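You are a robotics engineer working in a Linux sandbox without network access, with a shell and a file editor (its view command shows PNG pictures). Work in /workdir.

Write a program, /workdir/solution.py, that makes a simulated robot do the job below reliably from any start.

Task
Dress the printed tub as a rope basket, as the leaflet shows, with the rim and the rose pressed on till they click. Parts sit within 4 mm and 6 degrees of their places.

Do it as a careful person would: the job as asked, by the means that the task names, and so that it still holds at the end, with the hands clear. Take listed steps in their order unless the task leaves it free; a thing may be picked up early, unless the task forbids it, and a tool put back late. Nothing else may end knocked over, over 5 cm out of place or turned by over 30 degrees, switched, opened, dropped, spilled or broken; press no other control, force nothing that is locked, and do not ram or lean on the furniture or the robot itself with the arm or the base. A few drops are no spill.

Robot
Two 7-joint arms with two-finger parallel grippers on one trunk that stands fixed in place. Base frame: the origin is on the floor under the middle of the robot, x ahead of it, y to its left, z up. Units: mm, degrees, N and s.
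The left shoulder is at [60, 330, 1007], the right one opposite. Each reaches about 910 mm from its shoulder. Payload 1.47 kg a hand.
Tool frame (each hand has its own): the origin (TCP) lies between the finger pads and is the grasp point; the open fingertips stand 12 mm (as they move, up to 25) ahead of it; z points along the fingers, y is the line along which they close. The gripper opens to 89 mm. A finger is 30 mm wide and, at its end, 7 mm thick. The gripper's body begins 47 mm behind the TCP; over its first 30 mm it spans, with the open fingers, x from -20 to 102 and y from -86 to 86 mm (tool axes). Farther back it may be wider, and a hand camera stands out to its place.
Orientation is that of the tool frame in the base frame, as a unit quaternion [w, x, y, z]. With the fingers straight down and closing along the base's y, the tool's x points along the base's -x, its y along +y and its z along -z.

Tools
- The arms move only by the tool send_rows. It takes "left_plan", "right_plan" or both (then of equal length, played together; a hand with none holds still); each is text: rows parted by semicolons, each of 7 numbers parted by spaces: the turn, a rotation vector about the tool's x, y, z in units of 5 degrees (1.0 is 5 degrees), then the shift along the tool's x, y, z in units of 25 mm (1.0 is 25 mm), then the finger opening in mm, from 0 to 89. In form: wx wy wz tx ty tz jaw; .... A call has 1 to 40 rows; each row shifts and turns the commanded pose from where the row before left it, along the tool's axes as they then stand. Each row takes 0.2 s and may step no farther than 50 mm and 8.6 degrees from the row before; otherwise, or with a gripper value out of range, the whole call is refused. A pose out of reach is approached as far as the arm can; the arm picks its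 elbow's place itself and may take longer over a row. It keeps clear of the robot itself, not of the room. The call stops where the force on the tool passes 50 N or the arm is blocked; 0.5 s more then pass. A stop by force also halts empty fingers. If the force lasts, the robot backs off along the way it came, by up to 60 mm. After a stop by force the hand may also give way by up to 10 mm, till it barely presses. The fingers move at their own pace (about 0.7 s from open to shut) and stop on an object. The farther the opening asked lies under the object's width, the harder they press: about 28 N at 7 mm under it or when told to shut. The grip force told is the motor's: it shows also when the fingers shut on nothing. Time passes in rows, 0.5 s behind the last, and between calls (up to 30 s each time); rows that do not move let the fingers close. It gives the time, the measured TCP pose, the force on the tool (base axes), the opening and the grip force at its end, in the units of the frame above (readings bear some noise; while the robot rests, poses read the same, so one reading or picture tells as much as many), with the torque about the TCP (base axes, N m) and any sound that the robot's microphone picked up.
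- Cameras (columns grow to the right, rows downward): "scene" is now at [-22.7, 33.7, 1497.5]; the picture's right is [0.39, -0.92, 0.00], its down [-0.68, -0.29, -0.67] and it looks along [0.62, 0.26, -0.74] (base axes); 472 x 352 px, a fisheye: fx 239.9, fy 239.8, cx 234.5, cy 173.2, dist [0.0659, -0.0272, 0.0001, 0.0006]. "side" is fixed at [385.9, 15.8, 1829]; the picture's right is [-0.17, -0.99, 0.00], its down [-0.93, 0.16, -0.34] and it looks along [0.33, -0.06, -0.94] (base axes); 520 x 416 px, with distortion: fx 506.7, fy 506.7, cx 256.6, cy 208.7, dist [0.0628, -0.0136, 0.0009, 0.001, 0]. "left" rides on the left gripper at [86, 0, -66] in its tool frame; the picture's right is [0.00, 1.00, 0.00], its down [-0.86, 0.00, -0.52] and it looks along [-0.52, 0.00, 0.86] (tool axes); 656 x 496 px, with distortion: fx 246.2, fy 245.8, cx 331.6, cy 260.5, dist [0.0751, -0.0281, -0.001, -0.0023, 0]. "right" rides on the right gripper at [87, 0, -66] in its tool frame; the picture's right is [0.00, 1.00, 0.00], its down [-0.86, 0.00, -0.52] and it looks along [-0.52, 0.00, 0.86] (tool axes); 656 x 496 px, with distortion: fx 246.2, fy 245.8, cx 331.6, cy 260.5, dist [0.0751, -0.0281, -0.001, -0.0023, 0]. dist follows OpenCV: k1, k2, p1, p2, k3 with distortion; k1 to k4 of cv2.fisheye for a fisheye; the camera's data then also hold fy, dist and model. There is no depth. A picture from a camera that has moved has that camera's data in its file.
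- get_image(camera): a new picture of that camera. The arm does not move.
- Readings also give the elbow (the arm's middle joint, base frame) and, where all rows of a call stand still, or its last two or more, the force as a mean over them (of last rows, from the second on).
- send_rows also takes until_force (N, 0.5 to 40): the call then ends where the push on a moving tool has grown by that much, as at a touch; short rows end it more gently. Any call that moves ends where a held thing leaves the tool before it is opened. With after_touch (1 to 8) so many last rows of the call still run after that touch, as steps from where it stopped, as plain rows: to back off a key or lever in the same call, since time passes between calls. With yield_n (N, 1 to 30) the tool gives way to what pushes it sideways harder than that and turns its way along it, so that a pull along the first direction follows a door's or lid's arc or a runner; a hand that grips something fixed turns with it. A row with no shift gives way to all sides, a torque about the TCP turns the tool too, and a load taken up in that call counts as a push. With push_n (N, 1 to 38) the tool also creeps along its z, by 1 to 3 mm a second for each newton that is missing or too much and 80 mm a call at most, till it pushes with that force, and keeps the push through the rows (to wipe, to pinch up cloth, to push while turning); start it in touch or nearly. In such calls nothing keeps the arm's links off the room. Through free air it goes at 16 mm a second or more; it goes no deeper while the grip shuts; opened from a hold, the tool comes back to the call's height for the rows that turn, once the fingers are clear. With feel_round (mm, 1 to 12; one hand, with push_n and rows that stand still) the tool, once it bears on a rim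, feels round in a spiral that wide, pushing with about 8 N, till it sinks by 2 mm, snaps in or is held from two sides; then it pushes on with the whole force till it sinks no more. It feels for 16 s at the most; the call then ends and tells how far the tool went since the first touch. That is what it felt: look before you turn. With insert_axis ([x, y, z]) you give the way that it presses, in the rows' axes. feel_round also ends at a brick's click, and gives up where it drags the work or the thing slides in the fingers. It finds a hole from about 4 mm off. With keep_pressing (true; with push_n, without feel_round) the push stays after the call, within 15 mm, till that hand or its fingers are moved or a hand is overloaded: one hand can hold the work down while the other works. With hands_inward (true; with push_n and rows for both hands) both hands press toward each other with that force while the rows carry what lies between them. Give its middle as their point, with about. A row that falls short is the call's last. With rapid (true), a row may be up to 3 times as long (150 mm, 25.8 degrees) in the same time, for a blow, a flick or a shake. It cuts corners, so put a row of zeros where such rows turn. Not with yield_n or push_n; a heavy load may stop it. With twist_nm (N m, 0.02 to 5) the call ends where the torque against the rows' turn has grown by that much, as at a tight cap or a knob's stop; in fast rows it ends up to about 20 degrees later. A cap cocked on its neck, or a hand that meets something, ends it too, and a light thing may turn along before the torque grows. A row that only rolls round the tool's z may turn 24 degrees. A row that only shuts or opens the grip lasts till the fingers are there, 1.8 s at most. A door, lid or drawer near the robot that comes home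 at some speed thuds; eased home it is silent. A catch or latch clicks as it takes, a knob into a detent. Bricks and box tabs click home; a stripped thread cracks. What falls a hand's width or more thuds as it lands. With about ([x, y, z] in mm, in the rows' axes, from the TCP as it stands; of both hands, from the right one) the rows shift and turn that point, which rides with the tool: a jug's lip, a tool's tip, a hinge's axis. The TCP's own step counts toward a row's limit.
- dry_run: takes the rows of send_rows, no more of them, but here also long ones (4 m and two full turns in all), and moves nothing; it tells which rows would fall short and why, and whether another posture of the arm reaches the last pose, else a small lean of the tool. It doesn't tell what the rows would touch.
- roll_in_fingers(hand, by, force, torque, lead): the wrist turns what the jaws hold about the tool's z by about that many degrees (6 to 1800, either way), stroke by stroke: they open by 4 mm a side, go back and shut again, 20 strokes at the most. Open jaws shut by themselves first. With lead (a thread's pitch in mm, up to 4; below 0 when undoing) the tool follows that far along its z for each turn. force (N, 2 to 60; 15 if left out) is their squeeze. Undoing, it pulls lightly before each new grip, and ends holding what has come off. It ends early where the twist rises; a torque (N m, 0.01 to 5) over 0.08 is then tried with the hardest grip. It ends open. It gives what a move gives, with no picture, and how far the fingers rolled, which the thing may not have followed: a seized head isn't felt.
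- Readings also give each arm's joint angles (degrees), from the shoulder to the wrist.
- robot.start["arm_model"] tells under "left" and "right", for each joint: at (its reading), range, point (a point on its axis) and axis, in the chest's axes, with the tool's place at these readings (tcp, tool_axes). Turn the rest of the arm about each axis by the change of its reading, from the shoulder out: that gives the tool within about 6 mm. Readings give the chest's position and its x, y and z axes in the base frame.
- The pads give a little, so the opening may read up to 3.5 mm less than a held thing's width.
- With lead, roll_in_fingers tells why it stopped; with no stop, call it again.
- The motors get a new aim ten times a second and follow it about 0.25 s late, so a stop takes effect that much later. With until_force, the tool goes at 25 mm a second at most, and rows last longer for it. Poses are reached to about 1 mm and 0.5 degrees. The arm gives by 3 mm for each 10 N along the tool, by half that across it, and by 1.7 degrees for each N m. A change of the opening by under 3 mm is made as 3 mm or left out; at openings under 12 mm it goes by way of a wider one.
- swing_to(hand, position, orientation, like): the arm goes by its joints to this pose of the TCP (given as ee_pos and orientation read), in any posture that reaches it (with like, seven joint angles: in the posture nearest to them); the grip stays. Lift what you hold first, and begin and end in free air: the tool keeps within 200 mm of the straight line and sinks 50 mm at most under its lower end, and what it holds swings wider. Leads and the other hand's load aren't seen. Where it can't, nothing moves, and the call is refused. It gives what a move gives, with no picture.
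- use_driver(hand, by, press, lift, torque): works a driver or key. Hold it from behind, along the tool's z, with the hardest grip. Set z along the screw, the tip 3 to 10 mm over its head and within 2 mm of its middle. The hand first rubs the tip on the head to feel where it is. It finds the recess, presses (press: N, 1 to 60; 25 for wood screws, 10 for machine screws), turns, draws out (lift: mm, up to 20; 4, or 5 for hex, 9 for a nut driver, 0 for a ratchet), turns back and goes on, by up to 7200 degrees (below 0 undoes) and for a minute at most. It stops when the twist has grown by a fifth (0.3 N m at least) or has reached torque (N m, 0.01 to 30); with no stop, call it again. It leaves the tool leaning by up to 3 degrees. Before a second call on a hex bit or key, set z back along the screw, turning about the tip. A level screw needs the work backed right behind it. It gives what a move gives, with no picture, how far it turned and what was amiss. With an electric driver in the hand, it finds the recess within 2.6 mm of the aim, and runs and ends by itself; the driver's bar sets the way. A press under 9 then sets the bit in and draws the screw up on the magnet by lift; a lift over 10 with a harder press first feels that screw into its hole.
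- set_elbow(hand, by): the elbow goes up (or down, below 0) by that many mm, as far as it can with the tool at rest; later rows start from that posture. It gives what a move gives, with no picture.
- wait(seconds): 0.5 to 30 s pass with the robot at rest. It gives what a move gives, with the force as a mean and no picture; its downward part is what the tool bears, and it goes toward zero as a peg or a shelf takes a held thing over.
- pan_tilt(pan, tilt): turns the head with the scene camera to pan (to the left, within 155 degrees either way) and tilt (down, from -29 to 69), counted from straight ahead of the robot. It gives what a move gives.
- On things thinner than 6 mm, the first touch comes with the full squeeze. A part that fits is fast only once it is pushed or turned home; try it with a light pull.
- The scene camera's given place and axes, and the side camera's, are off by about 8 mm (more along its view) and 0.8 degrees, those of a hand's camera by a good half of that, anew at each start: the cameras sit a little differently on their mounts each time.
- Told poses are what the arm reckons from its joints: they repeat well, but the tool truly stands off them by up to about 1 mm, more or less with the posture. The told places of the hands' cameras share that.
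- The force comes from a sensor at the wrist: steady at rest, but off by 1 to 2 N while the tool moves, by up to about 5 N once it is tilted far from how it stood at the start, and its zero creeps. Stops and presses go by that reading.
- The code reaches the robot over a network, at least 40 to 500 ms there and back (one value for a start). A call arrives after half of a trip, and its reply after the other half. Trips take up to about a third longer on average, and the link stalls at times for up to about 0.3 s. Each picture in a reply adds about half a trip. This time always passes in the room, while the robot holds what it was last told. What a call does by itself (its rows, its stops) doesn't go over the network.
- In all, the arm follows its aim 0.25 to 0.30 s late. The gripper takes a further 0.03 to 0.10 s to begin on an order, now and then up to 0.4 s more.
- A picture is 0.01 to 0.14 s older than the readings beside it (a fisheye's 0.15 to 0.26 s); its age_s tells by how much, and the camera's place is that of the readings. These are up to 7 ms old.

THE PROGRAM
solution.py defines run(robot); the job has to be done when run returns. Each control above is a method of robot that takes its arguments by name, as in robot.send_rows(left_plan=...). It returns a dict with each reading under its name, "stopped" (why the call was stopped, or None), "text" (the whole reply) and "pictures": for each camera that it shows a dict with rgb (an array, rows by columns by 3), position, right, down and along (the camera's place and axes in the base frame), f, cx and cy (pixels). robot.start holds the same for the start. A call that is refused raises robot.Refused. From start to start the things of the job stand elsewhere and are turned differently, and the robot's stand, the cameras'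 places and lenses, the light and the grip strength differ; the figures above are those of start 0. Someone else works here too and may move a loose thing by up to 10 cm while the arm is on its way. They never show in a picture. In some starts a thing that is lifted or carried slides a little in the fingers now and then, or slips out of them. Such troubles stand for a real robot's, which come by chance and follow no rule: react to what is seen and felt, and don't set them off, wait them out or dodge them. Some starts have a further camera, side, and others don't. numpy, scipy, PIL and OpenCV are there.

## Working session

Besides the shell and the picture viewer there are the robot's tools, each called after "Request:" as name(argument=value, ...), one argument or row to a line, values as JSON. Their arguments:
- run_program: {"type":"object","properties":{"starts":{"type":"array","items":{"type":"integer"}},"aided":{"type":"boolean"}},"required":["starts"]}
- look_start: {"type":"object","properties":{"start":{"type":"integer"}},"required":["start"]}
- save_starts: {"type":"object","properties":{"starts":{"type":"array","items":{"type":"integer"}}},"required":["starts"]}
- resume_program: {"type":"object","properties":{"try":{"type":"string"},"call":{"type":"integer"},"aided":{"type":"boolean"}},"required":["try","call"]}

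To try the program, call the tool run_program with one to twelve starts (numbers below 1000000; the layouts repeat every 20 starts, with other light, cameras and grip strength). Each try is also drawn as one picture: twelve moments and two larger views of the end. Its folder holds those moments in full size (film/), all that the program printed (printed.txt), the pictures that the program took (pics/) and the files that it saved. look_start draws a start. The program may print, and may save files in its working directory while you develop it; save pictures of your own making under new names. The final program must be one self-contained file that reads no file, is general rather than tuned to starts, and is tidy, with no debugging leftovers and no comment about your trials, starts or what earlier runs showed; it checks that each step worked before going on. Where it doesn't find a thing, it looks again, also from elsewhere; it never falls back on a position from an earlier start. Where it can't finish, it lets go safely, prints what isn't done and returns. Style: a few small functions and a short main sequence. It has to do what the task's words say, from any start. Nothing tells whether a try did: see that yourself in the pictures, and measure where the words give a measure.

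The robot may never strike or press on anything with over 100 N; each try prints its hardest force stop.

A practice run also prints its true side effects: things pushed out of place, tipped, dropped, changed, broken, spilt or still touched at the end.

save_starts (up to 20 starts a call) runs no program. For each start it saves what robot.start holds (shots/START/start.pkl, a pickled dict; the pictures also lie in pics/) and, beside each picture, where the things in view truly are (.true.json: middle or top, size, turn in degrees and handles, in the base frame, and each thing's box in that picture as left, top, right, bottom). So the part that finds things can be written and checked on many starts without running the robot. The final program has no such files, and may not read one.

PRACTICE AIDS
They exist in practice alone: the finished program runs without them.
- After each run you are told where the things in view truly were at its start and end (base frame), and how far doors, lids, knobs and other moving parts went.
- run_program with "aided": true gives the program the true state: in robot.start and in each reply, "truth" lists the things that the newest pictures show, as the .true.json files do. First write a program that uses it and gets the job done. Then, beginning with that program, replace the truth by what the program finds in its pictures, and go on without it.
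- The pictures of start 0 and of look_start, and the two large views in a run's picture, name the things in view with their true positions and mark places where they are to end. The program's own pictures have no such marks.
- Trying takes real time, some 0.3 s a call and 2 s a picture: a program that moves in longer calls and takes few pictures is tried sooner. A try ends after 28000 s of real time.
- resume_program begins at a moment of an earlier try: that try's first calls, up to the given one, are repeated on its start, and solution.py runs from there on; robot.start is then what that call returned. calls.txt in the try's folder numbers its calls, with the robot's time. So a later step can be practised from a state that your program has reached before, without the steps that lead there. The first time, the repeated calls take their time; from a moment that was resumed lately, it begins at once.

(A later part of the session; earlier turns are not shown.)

View /workdir/v/ends059.png

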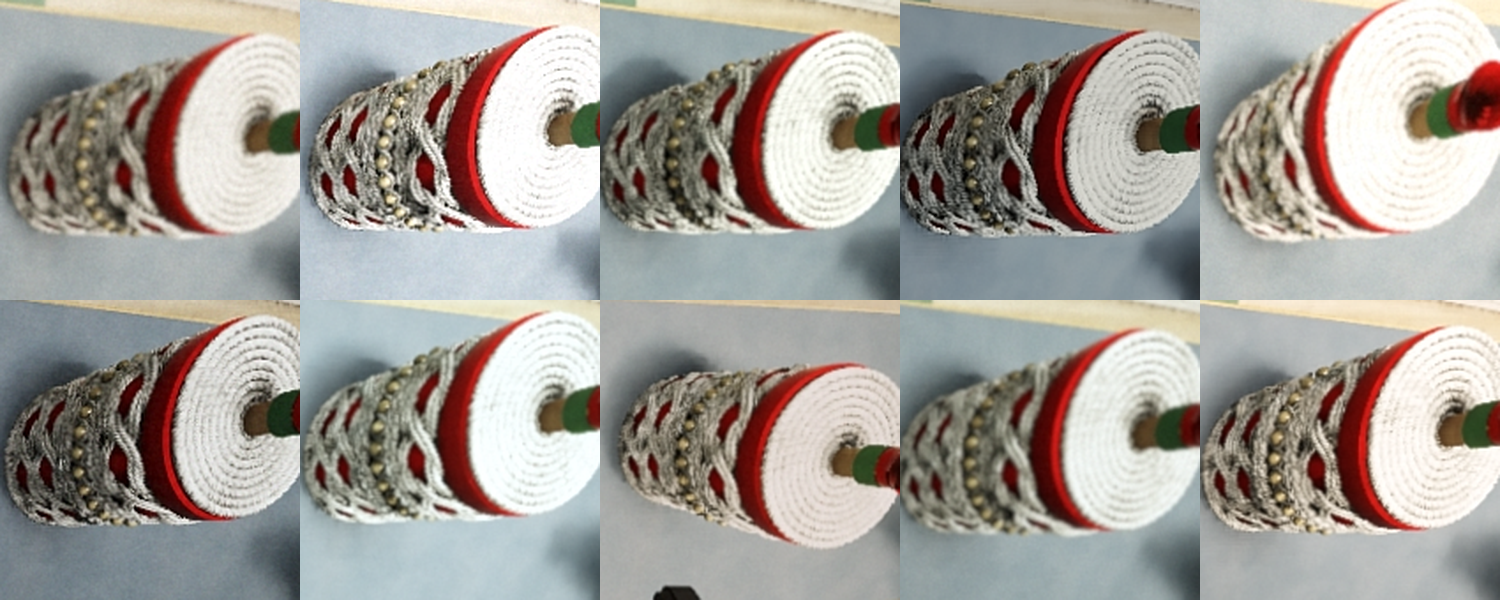

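Request:
run_program(
  starts=[2120,3121,4122,5123,6124,7125,8126,9127,10128,11129],
)

```text
start 2120: the program ran to its end; ended at 599 s after 241 calls; force stops 0; side effects: none; picture: runs/060_start2120/film.png
truly, at the start (base frame, mm): printed tub middle [712.0, 0.0, 816.0], turned -90.0 degrees; braid hoop middle [602.0, 190.0, 761.0], turned -90.0 degrees; braid hoop middle [752.0, -190.0, 761.0], turned -90.0 degrees; plait hoop middle [602.0, 340.0, 755.0], turned -90.0 degrees; pearl hoop middle [752.0, -340.0, 756.0], turned -90.0 degrees; plait hoop middle [602.0, -340.0, 755.0], turned -90.0 degrees; braid hoop middle [752.0, 190.0, 761.0], turned -90.0 degrees; coiled tub lid middle [602.0, -190.0, 765.0], turned -90.0 degrees; satin rim middle [752.0, 340.0, 757.0], turned -90.0 degrees; rose knob middle [587.0, -20.0, 762.0], turned -90.0 degrees; grey work board middle [677.0, 0.0, 744.0], turned -90.0 degrees
truly, at the end (base frame, mm): printed tub middle [713.0, 0.0, 816.0], turned -90.0 degrees; braid hoop middle [711.0, 0.0, 857.0], turned -90.0 degrees; braid hoop middle [713.0, 1.0, 769.0], turned -87.0 degrees; plait hoop middle [711.0, 0.0, 839.0], turned -90.0 degrees; pearl hoop middle [714.0, 1.0, 826.0], turned -91.0 degrees; plait hoop middle [713.0, -1.0, 813.0], turned -87.0 degrees; braid hoop middle [713.0, -1.0, 794.0], turned -92.0 degrees; coiled tub lid middle [711.0, 0.0, 896.0], turned -91.0 degrees; satin rim middle [713.0, 0.0, 879.0], turned -93.0 degrees; rose knob middle [711.0, 0.0, 919.0], turned -90.0 degrees; grey work board middle [677.0, 0.0, 744.0], turned -90.0 degrees; leaflet middle [992.0, -237.0, 873.0], turned -88.0 degrees
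Trying again: the lid is not where it was
Trying again: the fingers are empty
The basket is dressed.

start 3121: the program ran to its end; ended at 575 s after 226 calls; force stops 0; side effects: none; picture: runs/060_start3121/film.png
truly, at the start (base frame, mm): printed tub middle [712.0, 0.0, 816.0], turned -90.0 degrees; braid hoop middle [602.0, 190.0, 761.0], turned -90.0 degrees; braid hoop middle [752.0, -190.0, 761.0], turned -90.0 degrees; plait hoop middle [602.0, 340.0, 755.0], turned -90.0 degrees; pearl hoop middle [752.0, -340.0, 756.0], turned -90.0 degrees; plait hoop middle [602.0, -340.0, 755.0], turned -90.0 degrees; braid hoop middle [752.0, 190.0, 761.0], turned -90.0 degrees; coiled tub lid middle [602.0, -190.0, 765.0], turned -90.0 degrees; satin rim middle [752.0, 340.0, 757.0], turned -90.0 degrees; rose knob middle [587.0, -20.0, 762.0], turned -90.0 degrees; grey work board middle [677.0, 0.0, 744.0], turned -90.0 degrees
truly, at the end (base frame, mm): printed tub middle [712.0, 1.0, 816.0], turned -90.0 degrees; braid hoop middle [711.0, 2.0, 857.0], turned -91.0 degrees; braid hoop middle [711.0, 0.0, 794.0], turned -90.0 degrees; plait hoop middle [711.0, 2.0, 839.0], turned -91.0 degrees; pearl hoop middle [711.0, 1.0, 826.0], turned -88.0 degrees; plait hoop middle [712.0, 2.0, 813.0], turned -90.0 degrees; braid hoop middle [713.0, 1.0, 769.0], turned -90.0 degrees; coiled tub lid middle [711.0, 1.0, 896.0], turned -90.0 degrees; satin rim middle [712.0, 1.0, 879.0], turned -90.0 degrees; rose knob middle [711.0, 1.0, 919.0], turned -90.0 degrees; grey work board middle [677.0, 0.0, 744.0], turned -90.0 degrees; leaflet middle [973.0, -237.0, 873.0], turned -89.0 degrees
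Trying again: the braid is not where it was
The basket is dressed.

start 4122: the program ran to its end; ended at 599 s after 262 calls; force stops 0; side effects: none; picture: runs/060_start4122/film.png
truly, at the start (base frame, mm): printed tub middle [712.0, 0.0, 816.0], turned -90.0 degrees; braid hoop middle [602.0, 190.0, 761.0], turned -90.0 degrees; braid hoop middle [752.0, -190.0, 761.0], turned -90.0 degrees; plait hoop middle [602.0, 340.0, 755.0], turned -90.0 degrees; pearl hoop middle [752.0, -340.0, 756.0], turned -90.0 degrees; plait hoop middle [602.0, -340.0, 755.0], turned -90.0 degrees; braid hoop middle [752.0, 190.0, 761.0], turned -90.0 degrees; coiled tub lid middle [602.0, -190.0, 765.0], turned -90.0 degrees; satin rim middle [752.0, 340.0, 757.0], turned -90.0 degrees; rose knob middle [587.0, -20.0, 762.0], turned -90.0 degrees
truly, at the end (base frame, mm): printed tub middle [712.0, -3.0, 816.0], turned -89.0 degrees; braid hoop middle [712.0, -2.0, 857.0], turned -90.0 degrees; braid hoop middle [712.0, -1.0, 794.0], turned -91.0 degrees; plait hoop middle [711.0, -2.0, 839.0], turned -90.0 degrees; pearl hoop middle [711.0, -2.0, 826.0], turned -92.0 degrees; plait hoop middle [713.0, -3.0, 813.0], turned -88.0 degrees; braid hoop middle [713.0, -3.0, 769.0], turned -87.0 degrees; coiled tub lid middle [711.0, -3.0, 896.0], turned -90.0 degrees; satin rim middle [712.0, -3.0, 879.0], turned -90.0 degrees; rose knob middle [711.0, -3.0, 919.0], turned -90.0 degrees; grey work board middle [677.0, 0.0, 744.0], turned -90.0 degrees; leaflet middle [986.0, -238.0, 873.0], turned -91.0 degrees
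Trying again: the braid is not where it was
Trying again: the hoop has sagged in the fingers
Trying again: the fingers are empty
The basket is dressed.

start 5123: the program ran to its end; ended at 509 s after 226 calls; force stops 0; side effects: none; picture: runs/060_start5123/film.png
truly, at the start (base frame, mm): printed tub middle [712.0, 0.0, 816.0], turned -90.0 degrees; braid hoop middle [602.0, 190.0, 761.0], turned -90.0 degrees; braid hoop middle [752.0, -190.0, 761.0], turned -90.0 degrees; plait hoop middle [602.0, 340.0, 755.0], turned -90.0 degrees; pearl hoop middle [752.0, -340.0, 756.0], turned -90.0 degrees; plait hoop middle [602.0, -340.0, 755.0], turned -90.0 degrees; braid hoop middle [752.0, 190.0, 761.0], turned -90.0 degrees; coiled tub lid middle [602.0, -190.0, 765.0], turned -90.0 degrees; satin rim middle [752.0, 340.0, 757.0], turned -90.0 degrees; rose knob middle [587.0, -20.0, 762.0], turned -90.0 degrees
truly, at the end (base frame, mm): printed tub middle [715.0, -1.0, 816.0], turned -90.0 degrees; braid hoop middle [716.0, -2.0, 794.0], turned -88.0 degrees; braid hoop middle [715.0, -1.0, 769.0], turned -88.0 degrees; plait hoop middle [713.0, -1.0, 839.0], turned -89.0 degrees; pearl hoop middle [715.0, 0.0, 826.0], turned -87.0 degrees; plait hoop middle [713.0, -1.0, 813.0], turned -90.0 degrees; braid hoop middle [714.0, -1.0, 857.0], turned -90.0 degrees; coiled tub lid middle [714.0, 0.0, 896.0], turned -90.0 degrees; satin rim middle [715.0, -1.0, 879.0], turned -89.0 degrees; rose knob middle [714.0, 0.0, 919.0], turned -90.0 degrees; grey work board middle [677.0, 0.0, 744.0], turned -90.0 degrees; leaflet middle [979.0, -238.0, 873.0], turned -89.0 degrees
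Trying again: the plait is not where it was
The basket is dressed.

start 6124: the program ran to its end; ended at 518 s after 217 calls; force stops 0; side effects: none; picture: runs/060_start6124/film.png
truly, at the start (base frame, mm): printed tub middle [712.0, 0.0, 816.0], turned -90.0 degrees; braid hoop middle [602.0, 190.0, 761.0], turned -90.0 degrees; braid hoop middle [752.0, -190.0, 761.0], turned -90.0 degrees; plait hoop middle [602.0, 340.0, 755.0], turned -90.0 degrees; pearl hoop middle [752.0, -340.0, 756.0], turned -90.0 degrees; plait hoop middle [602.0, -340.0, 755.0], turned -90.0 degrees; braid hoop middle [752.0, 190.0, 761.0], turned -90.0 degrees; coiled tub lid middle [602.0, -190.0, 765.0], turned -90.0 degrees; satin rim middle [752.0, 340.0, 757.0], turned -90.0 degrees; rose knob middle [587.0, -20.0, 762.0], turned -90.0 degrees; grey work board middle [677.0, 0.0, 744.0], turned -90.0 degrees
truly, at the end (base frame, mm): printed tub middle [713.0, 1.0, 816.0], turned -90.0 degrees; braid hoop middle [713.0, 0.0, 794.0], turned -90.0 degrees; braid hoop middle [714.0, 2.0, 769.0], turned -89.0 degrees; plait hoop middle [713.0, 3.0, 813.0], turned -91.0 degrees; pearl hoop middle [714.0, 0.0, 826.0], turned -88.0 degrees; plait hoop middle [714.0, 0.0, 839.0], turned -88.0 degrees; braid hoop middle [714.0, 0.0, 857.0], turned -91.0 degrees; coiled tub lid middle [712.0, 2.0, 896.0], turned -89.0 degrees; satin rim middle [713.0, 1.0, 879.0], turned -92.0 degrees; rose knob middle [712.0, 2.0, 919.0], turned -90.0 degrees; grey work board middle [677.0, 0.0, 744.0], turned -90.0 degrees; leaflet middle [993.0, -236.0, 873.0], turned -85.0 degrees
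The basket is dressed.

start 7125: the program ran to its end; ended at 529 s after 226 calls; force stops 0; side effects: none; picture: runs/060_start7125/film.png
truly, at the start (base frame, mm): printed tub middle [712.0, 0.0, 816.0], turned -90.0 degrees; braid hoop middle [602.0, 190.0, 761.0], turned -90.0 degrees; braid hoop middle [752.0, -190.0, 761.0], turned -90.0 degrees; plait hoop middle [602.0, 340.0, 755.0], turned -90.0 degrees; pearl hoop middle [752.0, -340.0, 756.0], turned -90.0 degrees; plait hoop middle [602.0, -340.0, 755.0], turned -90.0 degrees; braid hoop middle [752.0, 190.0, 761.0], turned -90.0 degrees; coiled tub lid middle [602.0, -190.0, 765.0], turned -90.0 degrees; satin rim middle [752.0, 340.0, 757.0], turned -90.0 degrees; rose knob middle [587.0, -20.0, 762.0], turned -90.0 degrees; grey work board middle [677.0, 0.0, 744.0], turned -90.0 degrees
truly, at the end (base frame, mm): printed tub middle [713.0, -2.0, 816.0], turned -90.0 degrees; braid hoop middle [712.0, -2.0, 857.0], turned -90.0 degrees; braid hoop middle [712.0, -2.0, 794.0], turned -88.0 degrees; plait hoop middle [712.0, -1.0, 839.0], turned -90.0 degrees; pearl hoop middle [714.0, -1.0, 826.0], turned -89.0 degrees; plait hoop middle [713.0, 0.0, 813.0], turned -90.0 degrees; braid hoop middle [714.0, -3.0, 769.0], turned -90.0 degrees; coiled tub lid middle [712.0, -1.0, 896.0], turned -90.0 degrees; satin rim middle [713.0, -2.0, 879.0], turned -89.0 degrees; rose knob middle [712.0, -1.0, 919.0], turned -90.0 degrees; grey work board middle [677.0, 0.0, 744.0], turned -90.0 degrees; leaflet middle [997.0, -238.0, 873.0], turned -93.0 degrees
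Trying again: the braid is not where it was
The basket is dressed.

start 8126: the program ran to its end; ended at 590 s after 230 calls; force stops 0; side effects: none; picture: runs/060_start8126/film.png
truly, at the start (base frame, mm): printed tub middle [712.0, 0.0, 816.0], turned -90.0 degrees; braid hoop middle [602.0, 190.0, 761.0], turned -90.0 degrees; braid hoop middle [752.0, -190.0, 761.0], turned -90.0 degrees; plait hoop middle [602.0, 340.0, 755.0], turned -90.0 degrees; pearl hoop middle [752.0, -340.0, 756.0], turned -90.0 degrees; plait hoop middle [602.0, -340.0, 755.0], turned -90.0 degrees; braid hoop middle [752.0, 190.0, 761.0], turned -90.0 degrees; coiled tub lid middle [602.0, -190.0, 765.0], turned -90.0 degrees; satin rim middle [752.0, 340.0, 757.0], turned -90.0 degrees; rose knob middle [587.0, -20.0, 762.0], turned -90.0 degrees
truly, at the end (base frame, mm): printed tub middle [713.0, 0.0, 816.0], turned -90.0 degrees; braid hoop middle [714.0, 1.0, 794.0], turned -94.0 degrees; braid hoop middle [714.0, 1.0, 769.0], turned -94.0 degrees; plait hoop middle [713.0, 1.0, 839.0], turned -90.0 degrees; pearl hoop middle [713.0, 0.0, 826.0], turned -90.0 degrees; plait hoop middle [714.0, -1.0, 813.0], turned -90.0 degrees; braid hoop middle [713.0, 2.0, 857.0], turned -94.0 degrees; coiled tub lid middle [713.0, 1.0, 896.0], turned -90.0 degrees; satin rim middle [713.0, 0.0, 879.0], turned -91.0 degrees; rose knob middle [713.0, 1.0, 919.0], turned -91.0 degrees; grey work board middle [677.0, 0.0, 744.0], turned -90.0 degrees; leaflet middle [982.0, -235.0, 873.0], turned -89.0 degrees
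Trying again: the fingers are empty
The basket is dressed.

start 9127: the program ran to its end; ended at 568 s after 228 calls; force stops 0; side effects: none; picture: runs/060_start9127/film.png
truly, at the start (base frame, mm): printed tub middle [712.0, 0.0, 816.0], turned -90.0 degrees; braid hoop middle [602.0, 190.0, 761.0], turned -90.0 degrees; braid hoop middle [752.0, -190.0, 761.0], turned -90.0 degrees; plait hoop middle [602.0, 340.0, 755.0], turned -90.0 degrees; pearl hoop middle [752.0, -340.0, 756.0], turned -90.0 degrees; plait hoop middle [602.0, -340.0, 755.0], turned -90.0 degrees; braid hoop middle [752.0, 190.0, 761.0], turned -90.0 degrees; coiled tub lid middle [602.0, -190.0, 765.0], turned -90.0 degrees; satin rim middle [752.0, 340.0, 757.0], turned -90.0 degrees; rose knob middle [587.0, -20.0, 762.0], turned -90.0 degrees; grey work board middle [677.0, 0.0, 744.0], turned -90.0 degrees
truly, at the end (base frame, mm): printed tub middle [714.0, 0.0, 816.0], turned -90.0 degrees; braid hoop middle [713.0, -1.0, 857.0], turned -90.0 degrees; braid hoop middle [713.0, 1.0, 769.0], turned -90.0 degrees; plait hoop middle [712.0, 0.0, 813.0], turned -91.0 degrees; pearl hoop middle [714.0, 1.0, 826.0], turned -90.0 degrees; plait hoop middle [712.0, -1.0, 839.0], turned -90.0 degrees; braid hoop middle [712.0, 0.0, 794.0], turned -91.0 degrees; coiled tub lid middle [713.0, 0.0, 896.0], turned -90.0 degrees; satin rim middle [714.0, 0.0, 879.0], turned -91.0 degrees; rose knob middle [713.0, 0.0, 919.0], turned -77.0 degrees; leaflet middle [971.0, -237.0, 873.0], turned -91.0 degrees; grey work board middle [677.0, 0.0, 744.0], turned -90.0 degrees
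Trying again: the rose is not where it was
The basket is dressed.

start 10128: the program ran to its end; ended at 600 s after 225 calls; force stops 0; side effects: none; picture: runs/060_start10128/film.png
truly, at the start (base frame, mm): printed tub middle [712.0, 0.0, 816.0], turned -90.0 degrees; braid hoop middle [602.0, 190.0, 761.0], turned -90.0 degrees; braid hoop middle [752.0, -190.0, 761.0], turned -90.0 degrees; plait hoop middle [602.0, 340.0, 755.0], turned -90.0 degrees; pearl hoop middle [752.0, -340.0, 756.0], turned -90.0 degrees; plait hoop middle [602.0, -340.0, 755.0], turned -90.0 degrees; braid hoop middle [752.0, 190.0, 761.0], turned -90.0 degrees; coiled tub lid middle [602.0, -190.0, 765.0], turned -90.0 degrees; satin rim middle [752.0, 340.0, 757.0], turned -90.0 degrees; rose knob middle [587.0, -20.0, 762.0], turned -90.0 degrees
truly, at the end (base frame, mm): printed tub middle [714.0, -1.0, 816.0], turned -90.0 degrees; braid hoop middle [712.0, -1.0, 857.0], turned -90.0 degrees; braid hoop middle [713.0, 0.0, 769.0], turned -90.0 degrees; plait hoop middle [713.0, 0.0, 813.0], turned -91.0 degrees; pearl hoop middle [713.0, 0.0, 826.0], turned -91.0 degrees; plait hoop middle [712.0, -1.0, 839.0], turned -90.0 degrees; braid hoop middle [715.0, -1.0, 794.0], turned -93.0 degrees; coiled tub lid middle [714.0, -2.0, 896.0], turned -90.0 degrees; satin rim middle [714.0, -1.0, 879.0], turned -91.0 degrees; rose knob middle [714.0, -2.0, 919.0], turned -90.0 degrees; leaflet middle [960.0, -240.0, 873.0], turned -90.0 degrees; grey work board middle [677.0, 0.0, 744.0], turned -90.0 degrees
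Trying again: the pearl is not where it was
The basket is dressed.

start 11129: the program ran to its end; ended at 476 s after 216 calls; force stops 0; side effects: none; picture: runs/060_start11129/film.png
truly, at the start (base frame, mm): printed tub middle [712.0, 0.0, 816.0], turned -90.0 degrees; braid hoop middle [602.0, 190.0, 761.0], turned -90.0 degrees; braid hoop middle [752.0, -190.0, 761.0], turned -90.0 degrees; plait hoop middle [602.0, 340.0, 755.0], turned -90.0 degrees; pearl hoop middle [752.0, -340.0, 756.0], turned -90.0 degrees; plait hoop middle [602.0, -340.0, 755.0], turned -90.0 degrees; braid hoop middle [752.0, 190.0, 761.0], turned -90.0 degrees; coiled tub lid middle [602.0, -190.0, 765.0], turned -90.0 degrees; satin rim middle [752.0, 340.0, 757.0], turned -90.0 degrees; rose knob middle [587.0, -20.0, 762.0], turned -90.0 degrees; grey work board middle [677.0, 0.0, 744.0], turned -90.0 degrees
truly, at the end (base frame, mm): printed tub middle [714.0, -1.0, 816.0], turned -90.0 degrees; braid hoop middle [714.0, -1.0, 794.0], turned -89.0 degrees; braid hoop middle [714.0, 0.0, 769.0], turned -90.0 degrees; plait hoop middle [714.0, -1.0, 839.0], turned -90.0 degrees; pearl hoop middle [713.0, -1.0, 826.0], turned -89.0 degrees; plait hoop middle [715.0, 0.0, 813.0], turned -90.0 degrees; braid hoop middle [713.0, 0.0, 857.0], turned -91.0 degrees; coiled tub lid middle [712.0, -1.0, 896.0], turned -90.0 degrees; satin rim middle [714.0, -1.0, 879.0], turned -90.0 degrees; rose knob middle [712.0, -1.0, 919.0], turned -91.0 degrees; leaflet middle [960.0, -240.0, 873.0], turned -90.0 degrees; grey work board middle [677.0, 0.0, 744.0], turned -90.0 degrees
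The basket is dressed.
```

View /workdir/runs/060_start9127/film.png

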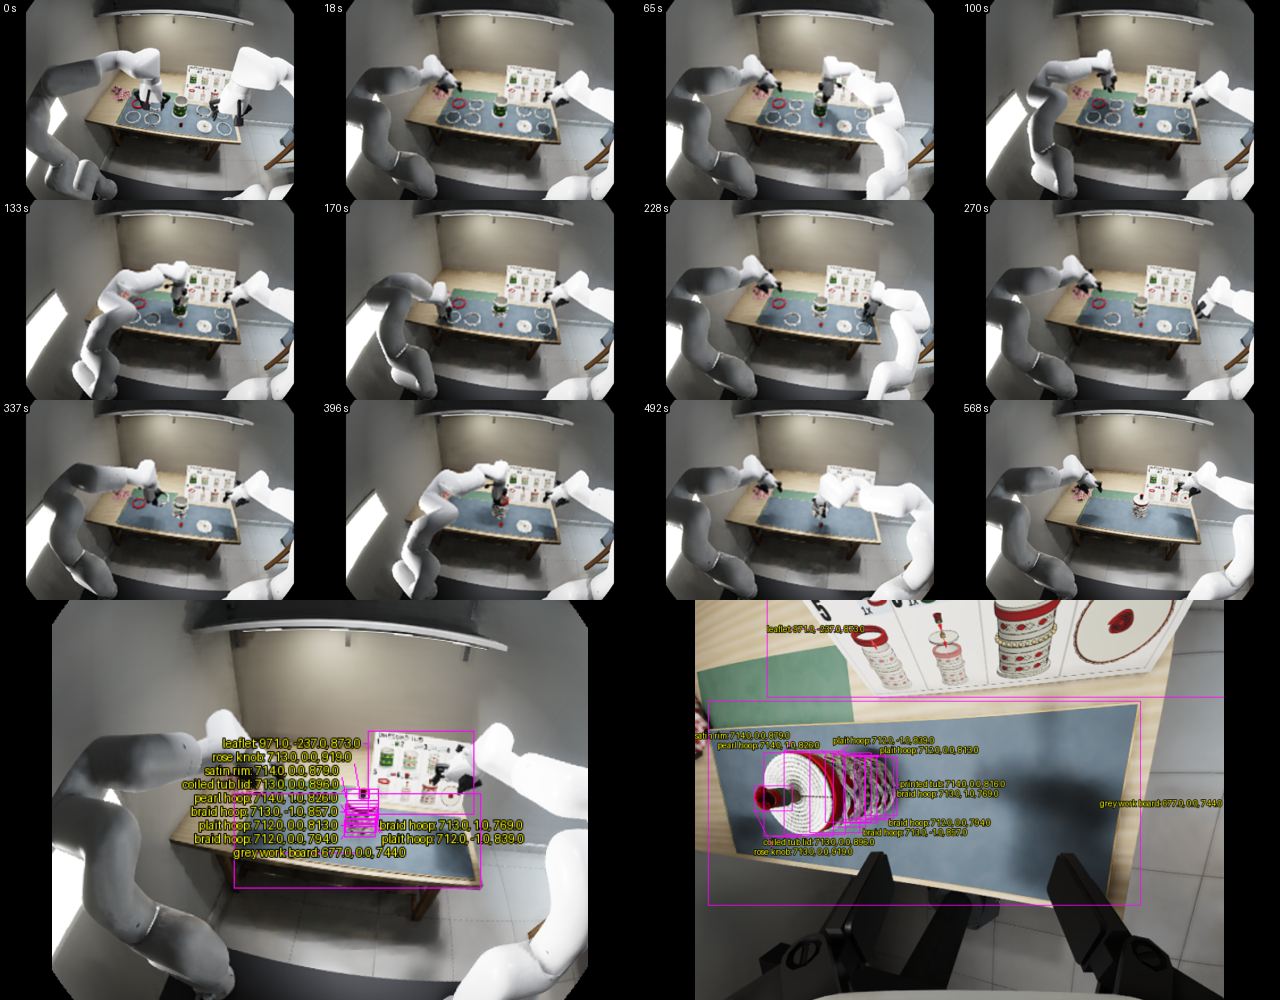

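```bash
cd /workdir; for d in runs/059_start11{2,3,4,6} runs/060_start{2120,4122,8126,6124}; do echo -n "$d: "; awk '{c=($4=="get_image")?"I":"."; if(c=="I"){printf "%s", (n? n"I":"I"); n=0} else n++} END{print ""}' $d/calls.txt | sed 's/II/II | /g'; done; echo; cat runs/059*/printed.txt | sort | uniq -c; echo; cat runs/060*/printed.txt | sort | uniq -c; cmp solution.py runs/060_start9127/solution.py && cmp solution.py dev2/core.py && echo same
```

```text
runs/059_start112: 2I1I2I1II | I2I8I6II | 2I8I6II | 2I8I6II | 2I8I6II | 2I8I6II | 1I5I6II | 2I8I6II | 2I8I6II | 1I11II | 2I8I6II | 1I3I8I1I11II | 
runs/059_start113: 2I1I2I1II | I2I8I6II | 2I8I6II | 2I8I6II | 1I5I6II | 2I8I6II | 2I8I6II | 2I8I6II | 2I8I6II | 1I11II | 2I8I6II | 1I3I8I1I11II | 
runs/059_start114: 2I1I2I1II | I2I8I6II | 2I8I6II | 2I10II | 2I12II | 2I8I6II | 2I8I6II | 2I9II | 2I8I6II | 2I8I6II | 2I10II | 2I8I6II | 1I11II | 2I11II | 2I11II | 2I8I6II | 1I3I8I1I11II | 
runs/059_start116: 2I1I2I1II | I2I8I6II | 2I8I6II | 2I8I6II | 2I4II | 2I8I6II | 2I8I6II | 2I11II | 2I8I6II | 2I8I6II | 1I11II | 2I8I6II | 1I3I8I1I11II | 
runs/060_start2120: 2I1I2I1II | I2I8I6II | 2I8I6II | 2I8I6II | 2I8I6II | 2I8I6II | 2I8I6II | 2I8I6II | 1I11II | 2I4II | 2I10II | 2I8I6II | 1I3I8I1I11II | 
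runs/060_start4122: 2I1I2I1II | I2I4II | 2I8I6II | 2I10II | 2I8I6II | 2I10II | 2I8I6II | 2I8I6II | 2I8I6II | 2I8I6II | 2I8I6II | 1I11II | 2I8I6II | 1I3I8I1I3I1I11II | 
runs/060_start8126: 2I1I2I1II | I2I8I6II | 2I8I6II | 2I8I6II | 2I8I6II | 2I8I6II | 2I9II | 2I8I6II | 2I8I6II | 1I11II | 2I8I6II | 1I3I8I1I10II | 
runs/060_start6124: 2I1I2I1II | I2I8I6II | 2I8I6II | 2I8I6II | 2I8I6II | 2I8I6II | 2I8I6II | 2I8I6II | 1I11II | 2I8I6II | 1I3I8I1I11II | 

     10 The basket is dressed.
      2 Trying again: a plait hoop was neither loose nor in its place
      2 Trying again: the braid is not where it was
      6 Trying again: the fingers are empty
      1 Trying again: the hoop has sagged in the fingers
      1 Trying again: the pearl is not where it was
      1 Trying again: the plait is not where it was
      1 Trying again: the rose is not where it was

     10 The basket is dressed.
      3 Trying again: the braid is not where it was
      3 Trying again: the fingers are empty
      1 Trying again: the hoop has sagged in the fingers
      1 Trying again: the lid is not where it was
      1 Trying again: the pearl is not where it was
      1 Trying again: the plait is not where it was
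      1 Trying again: the rose is not where it was
same
```

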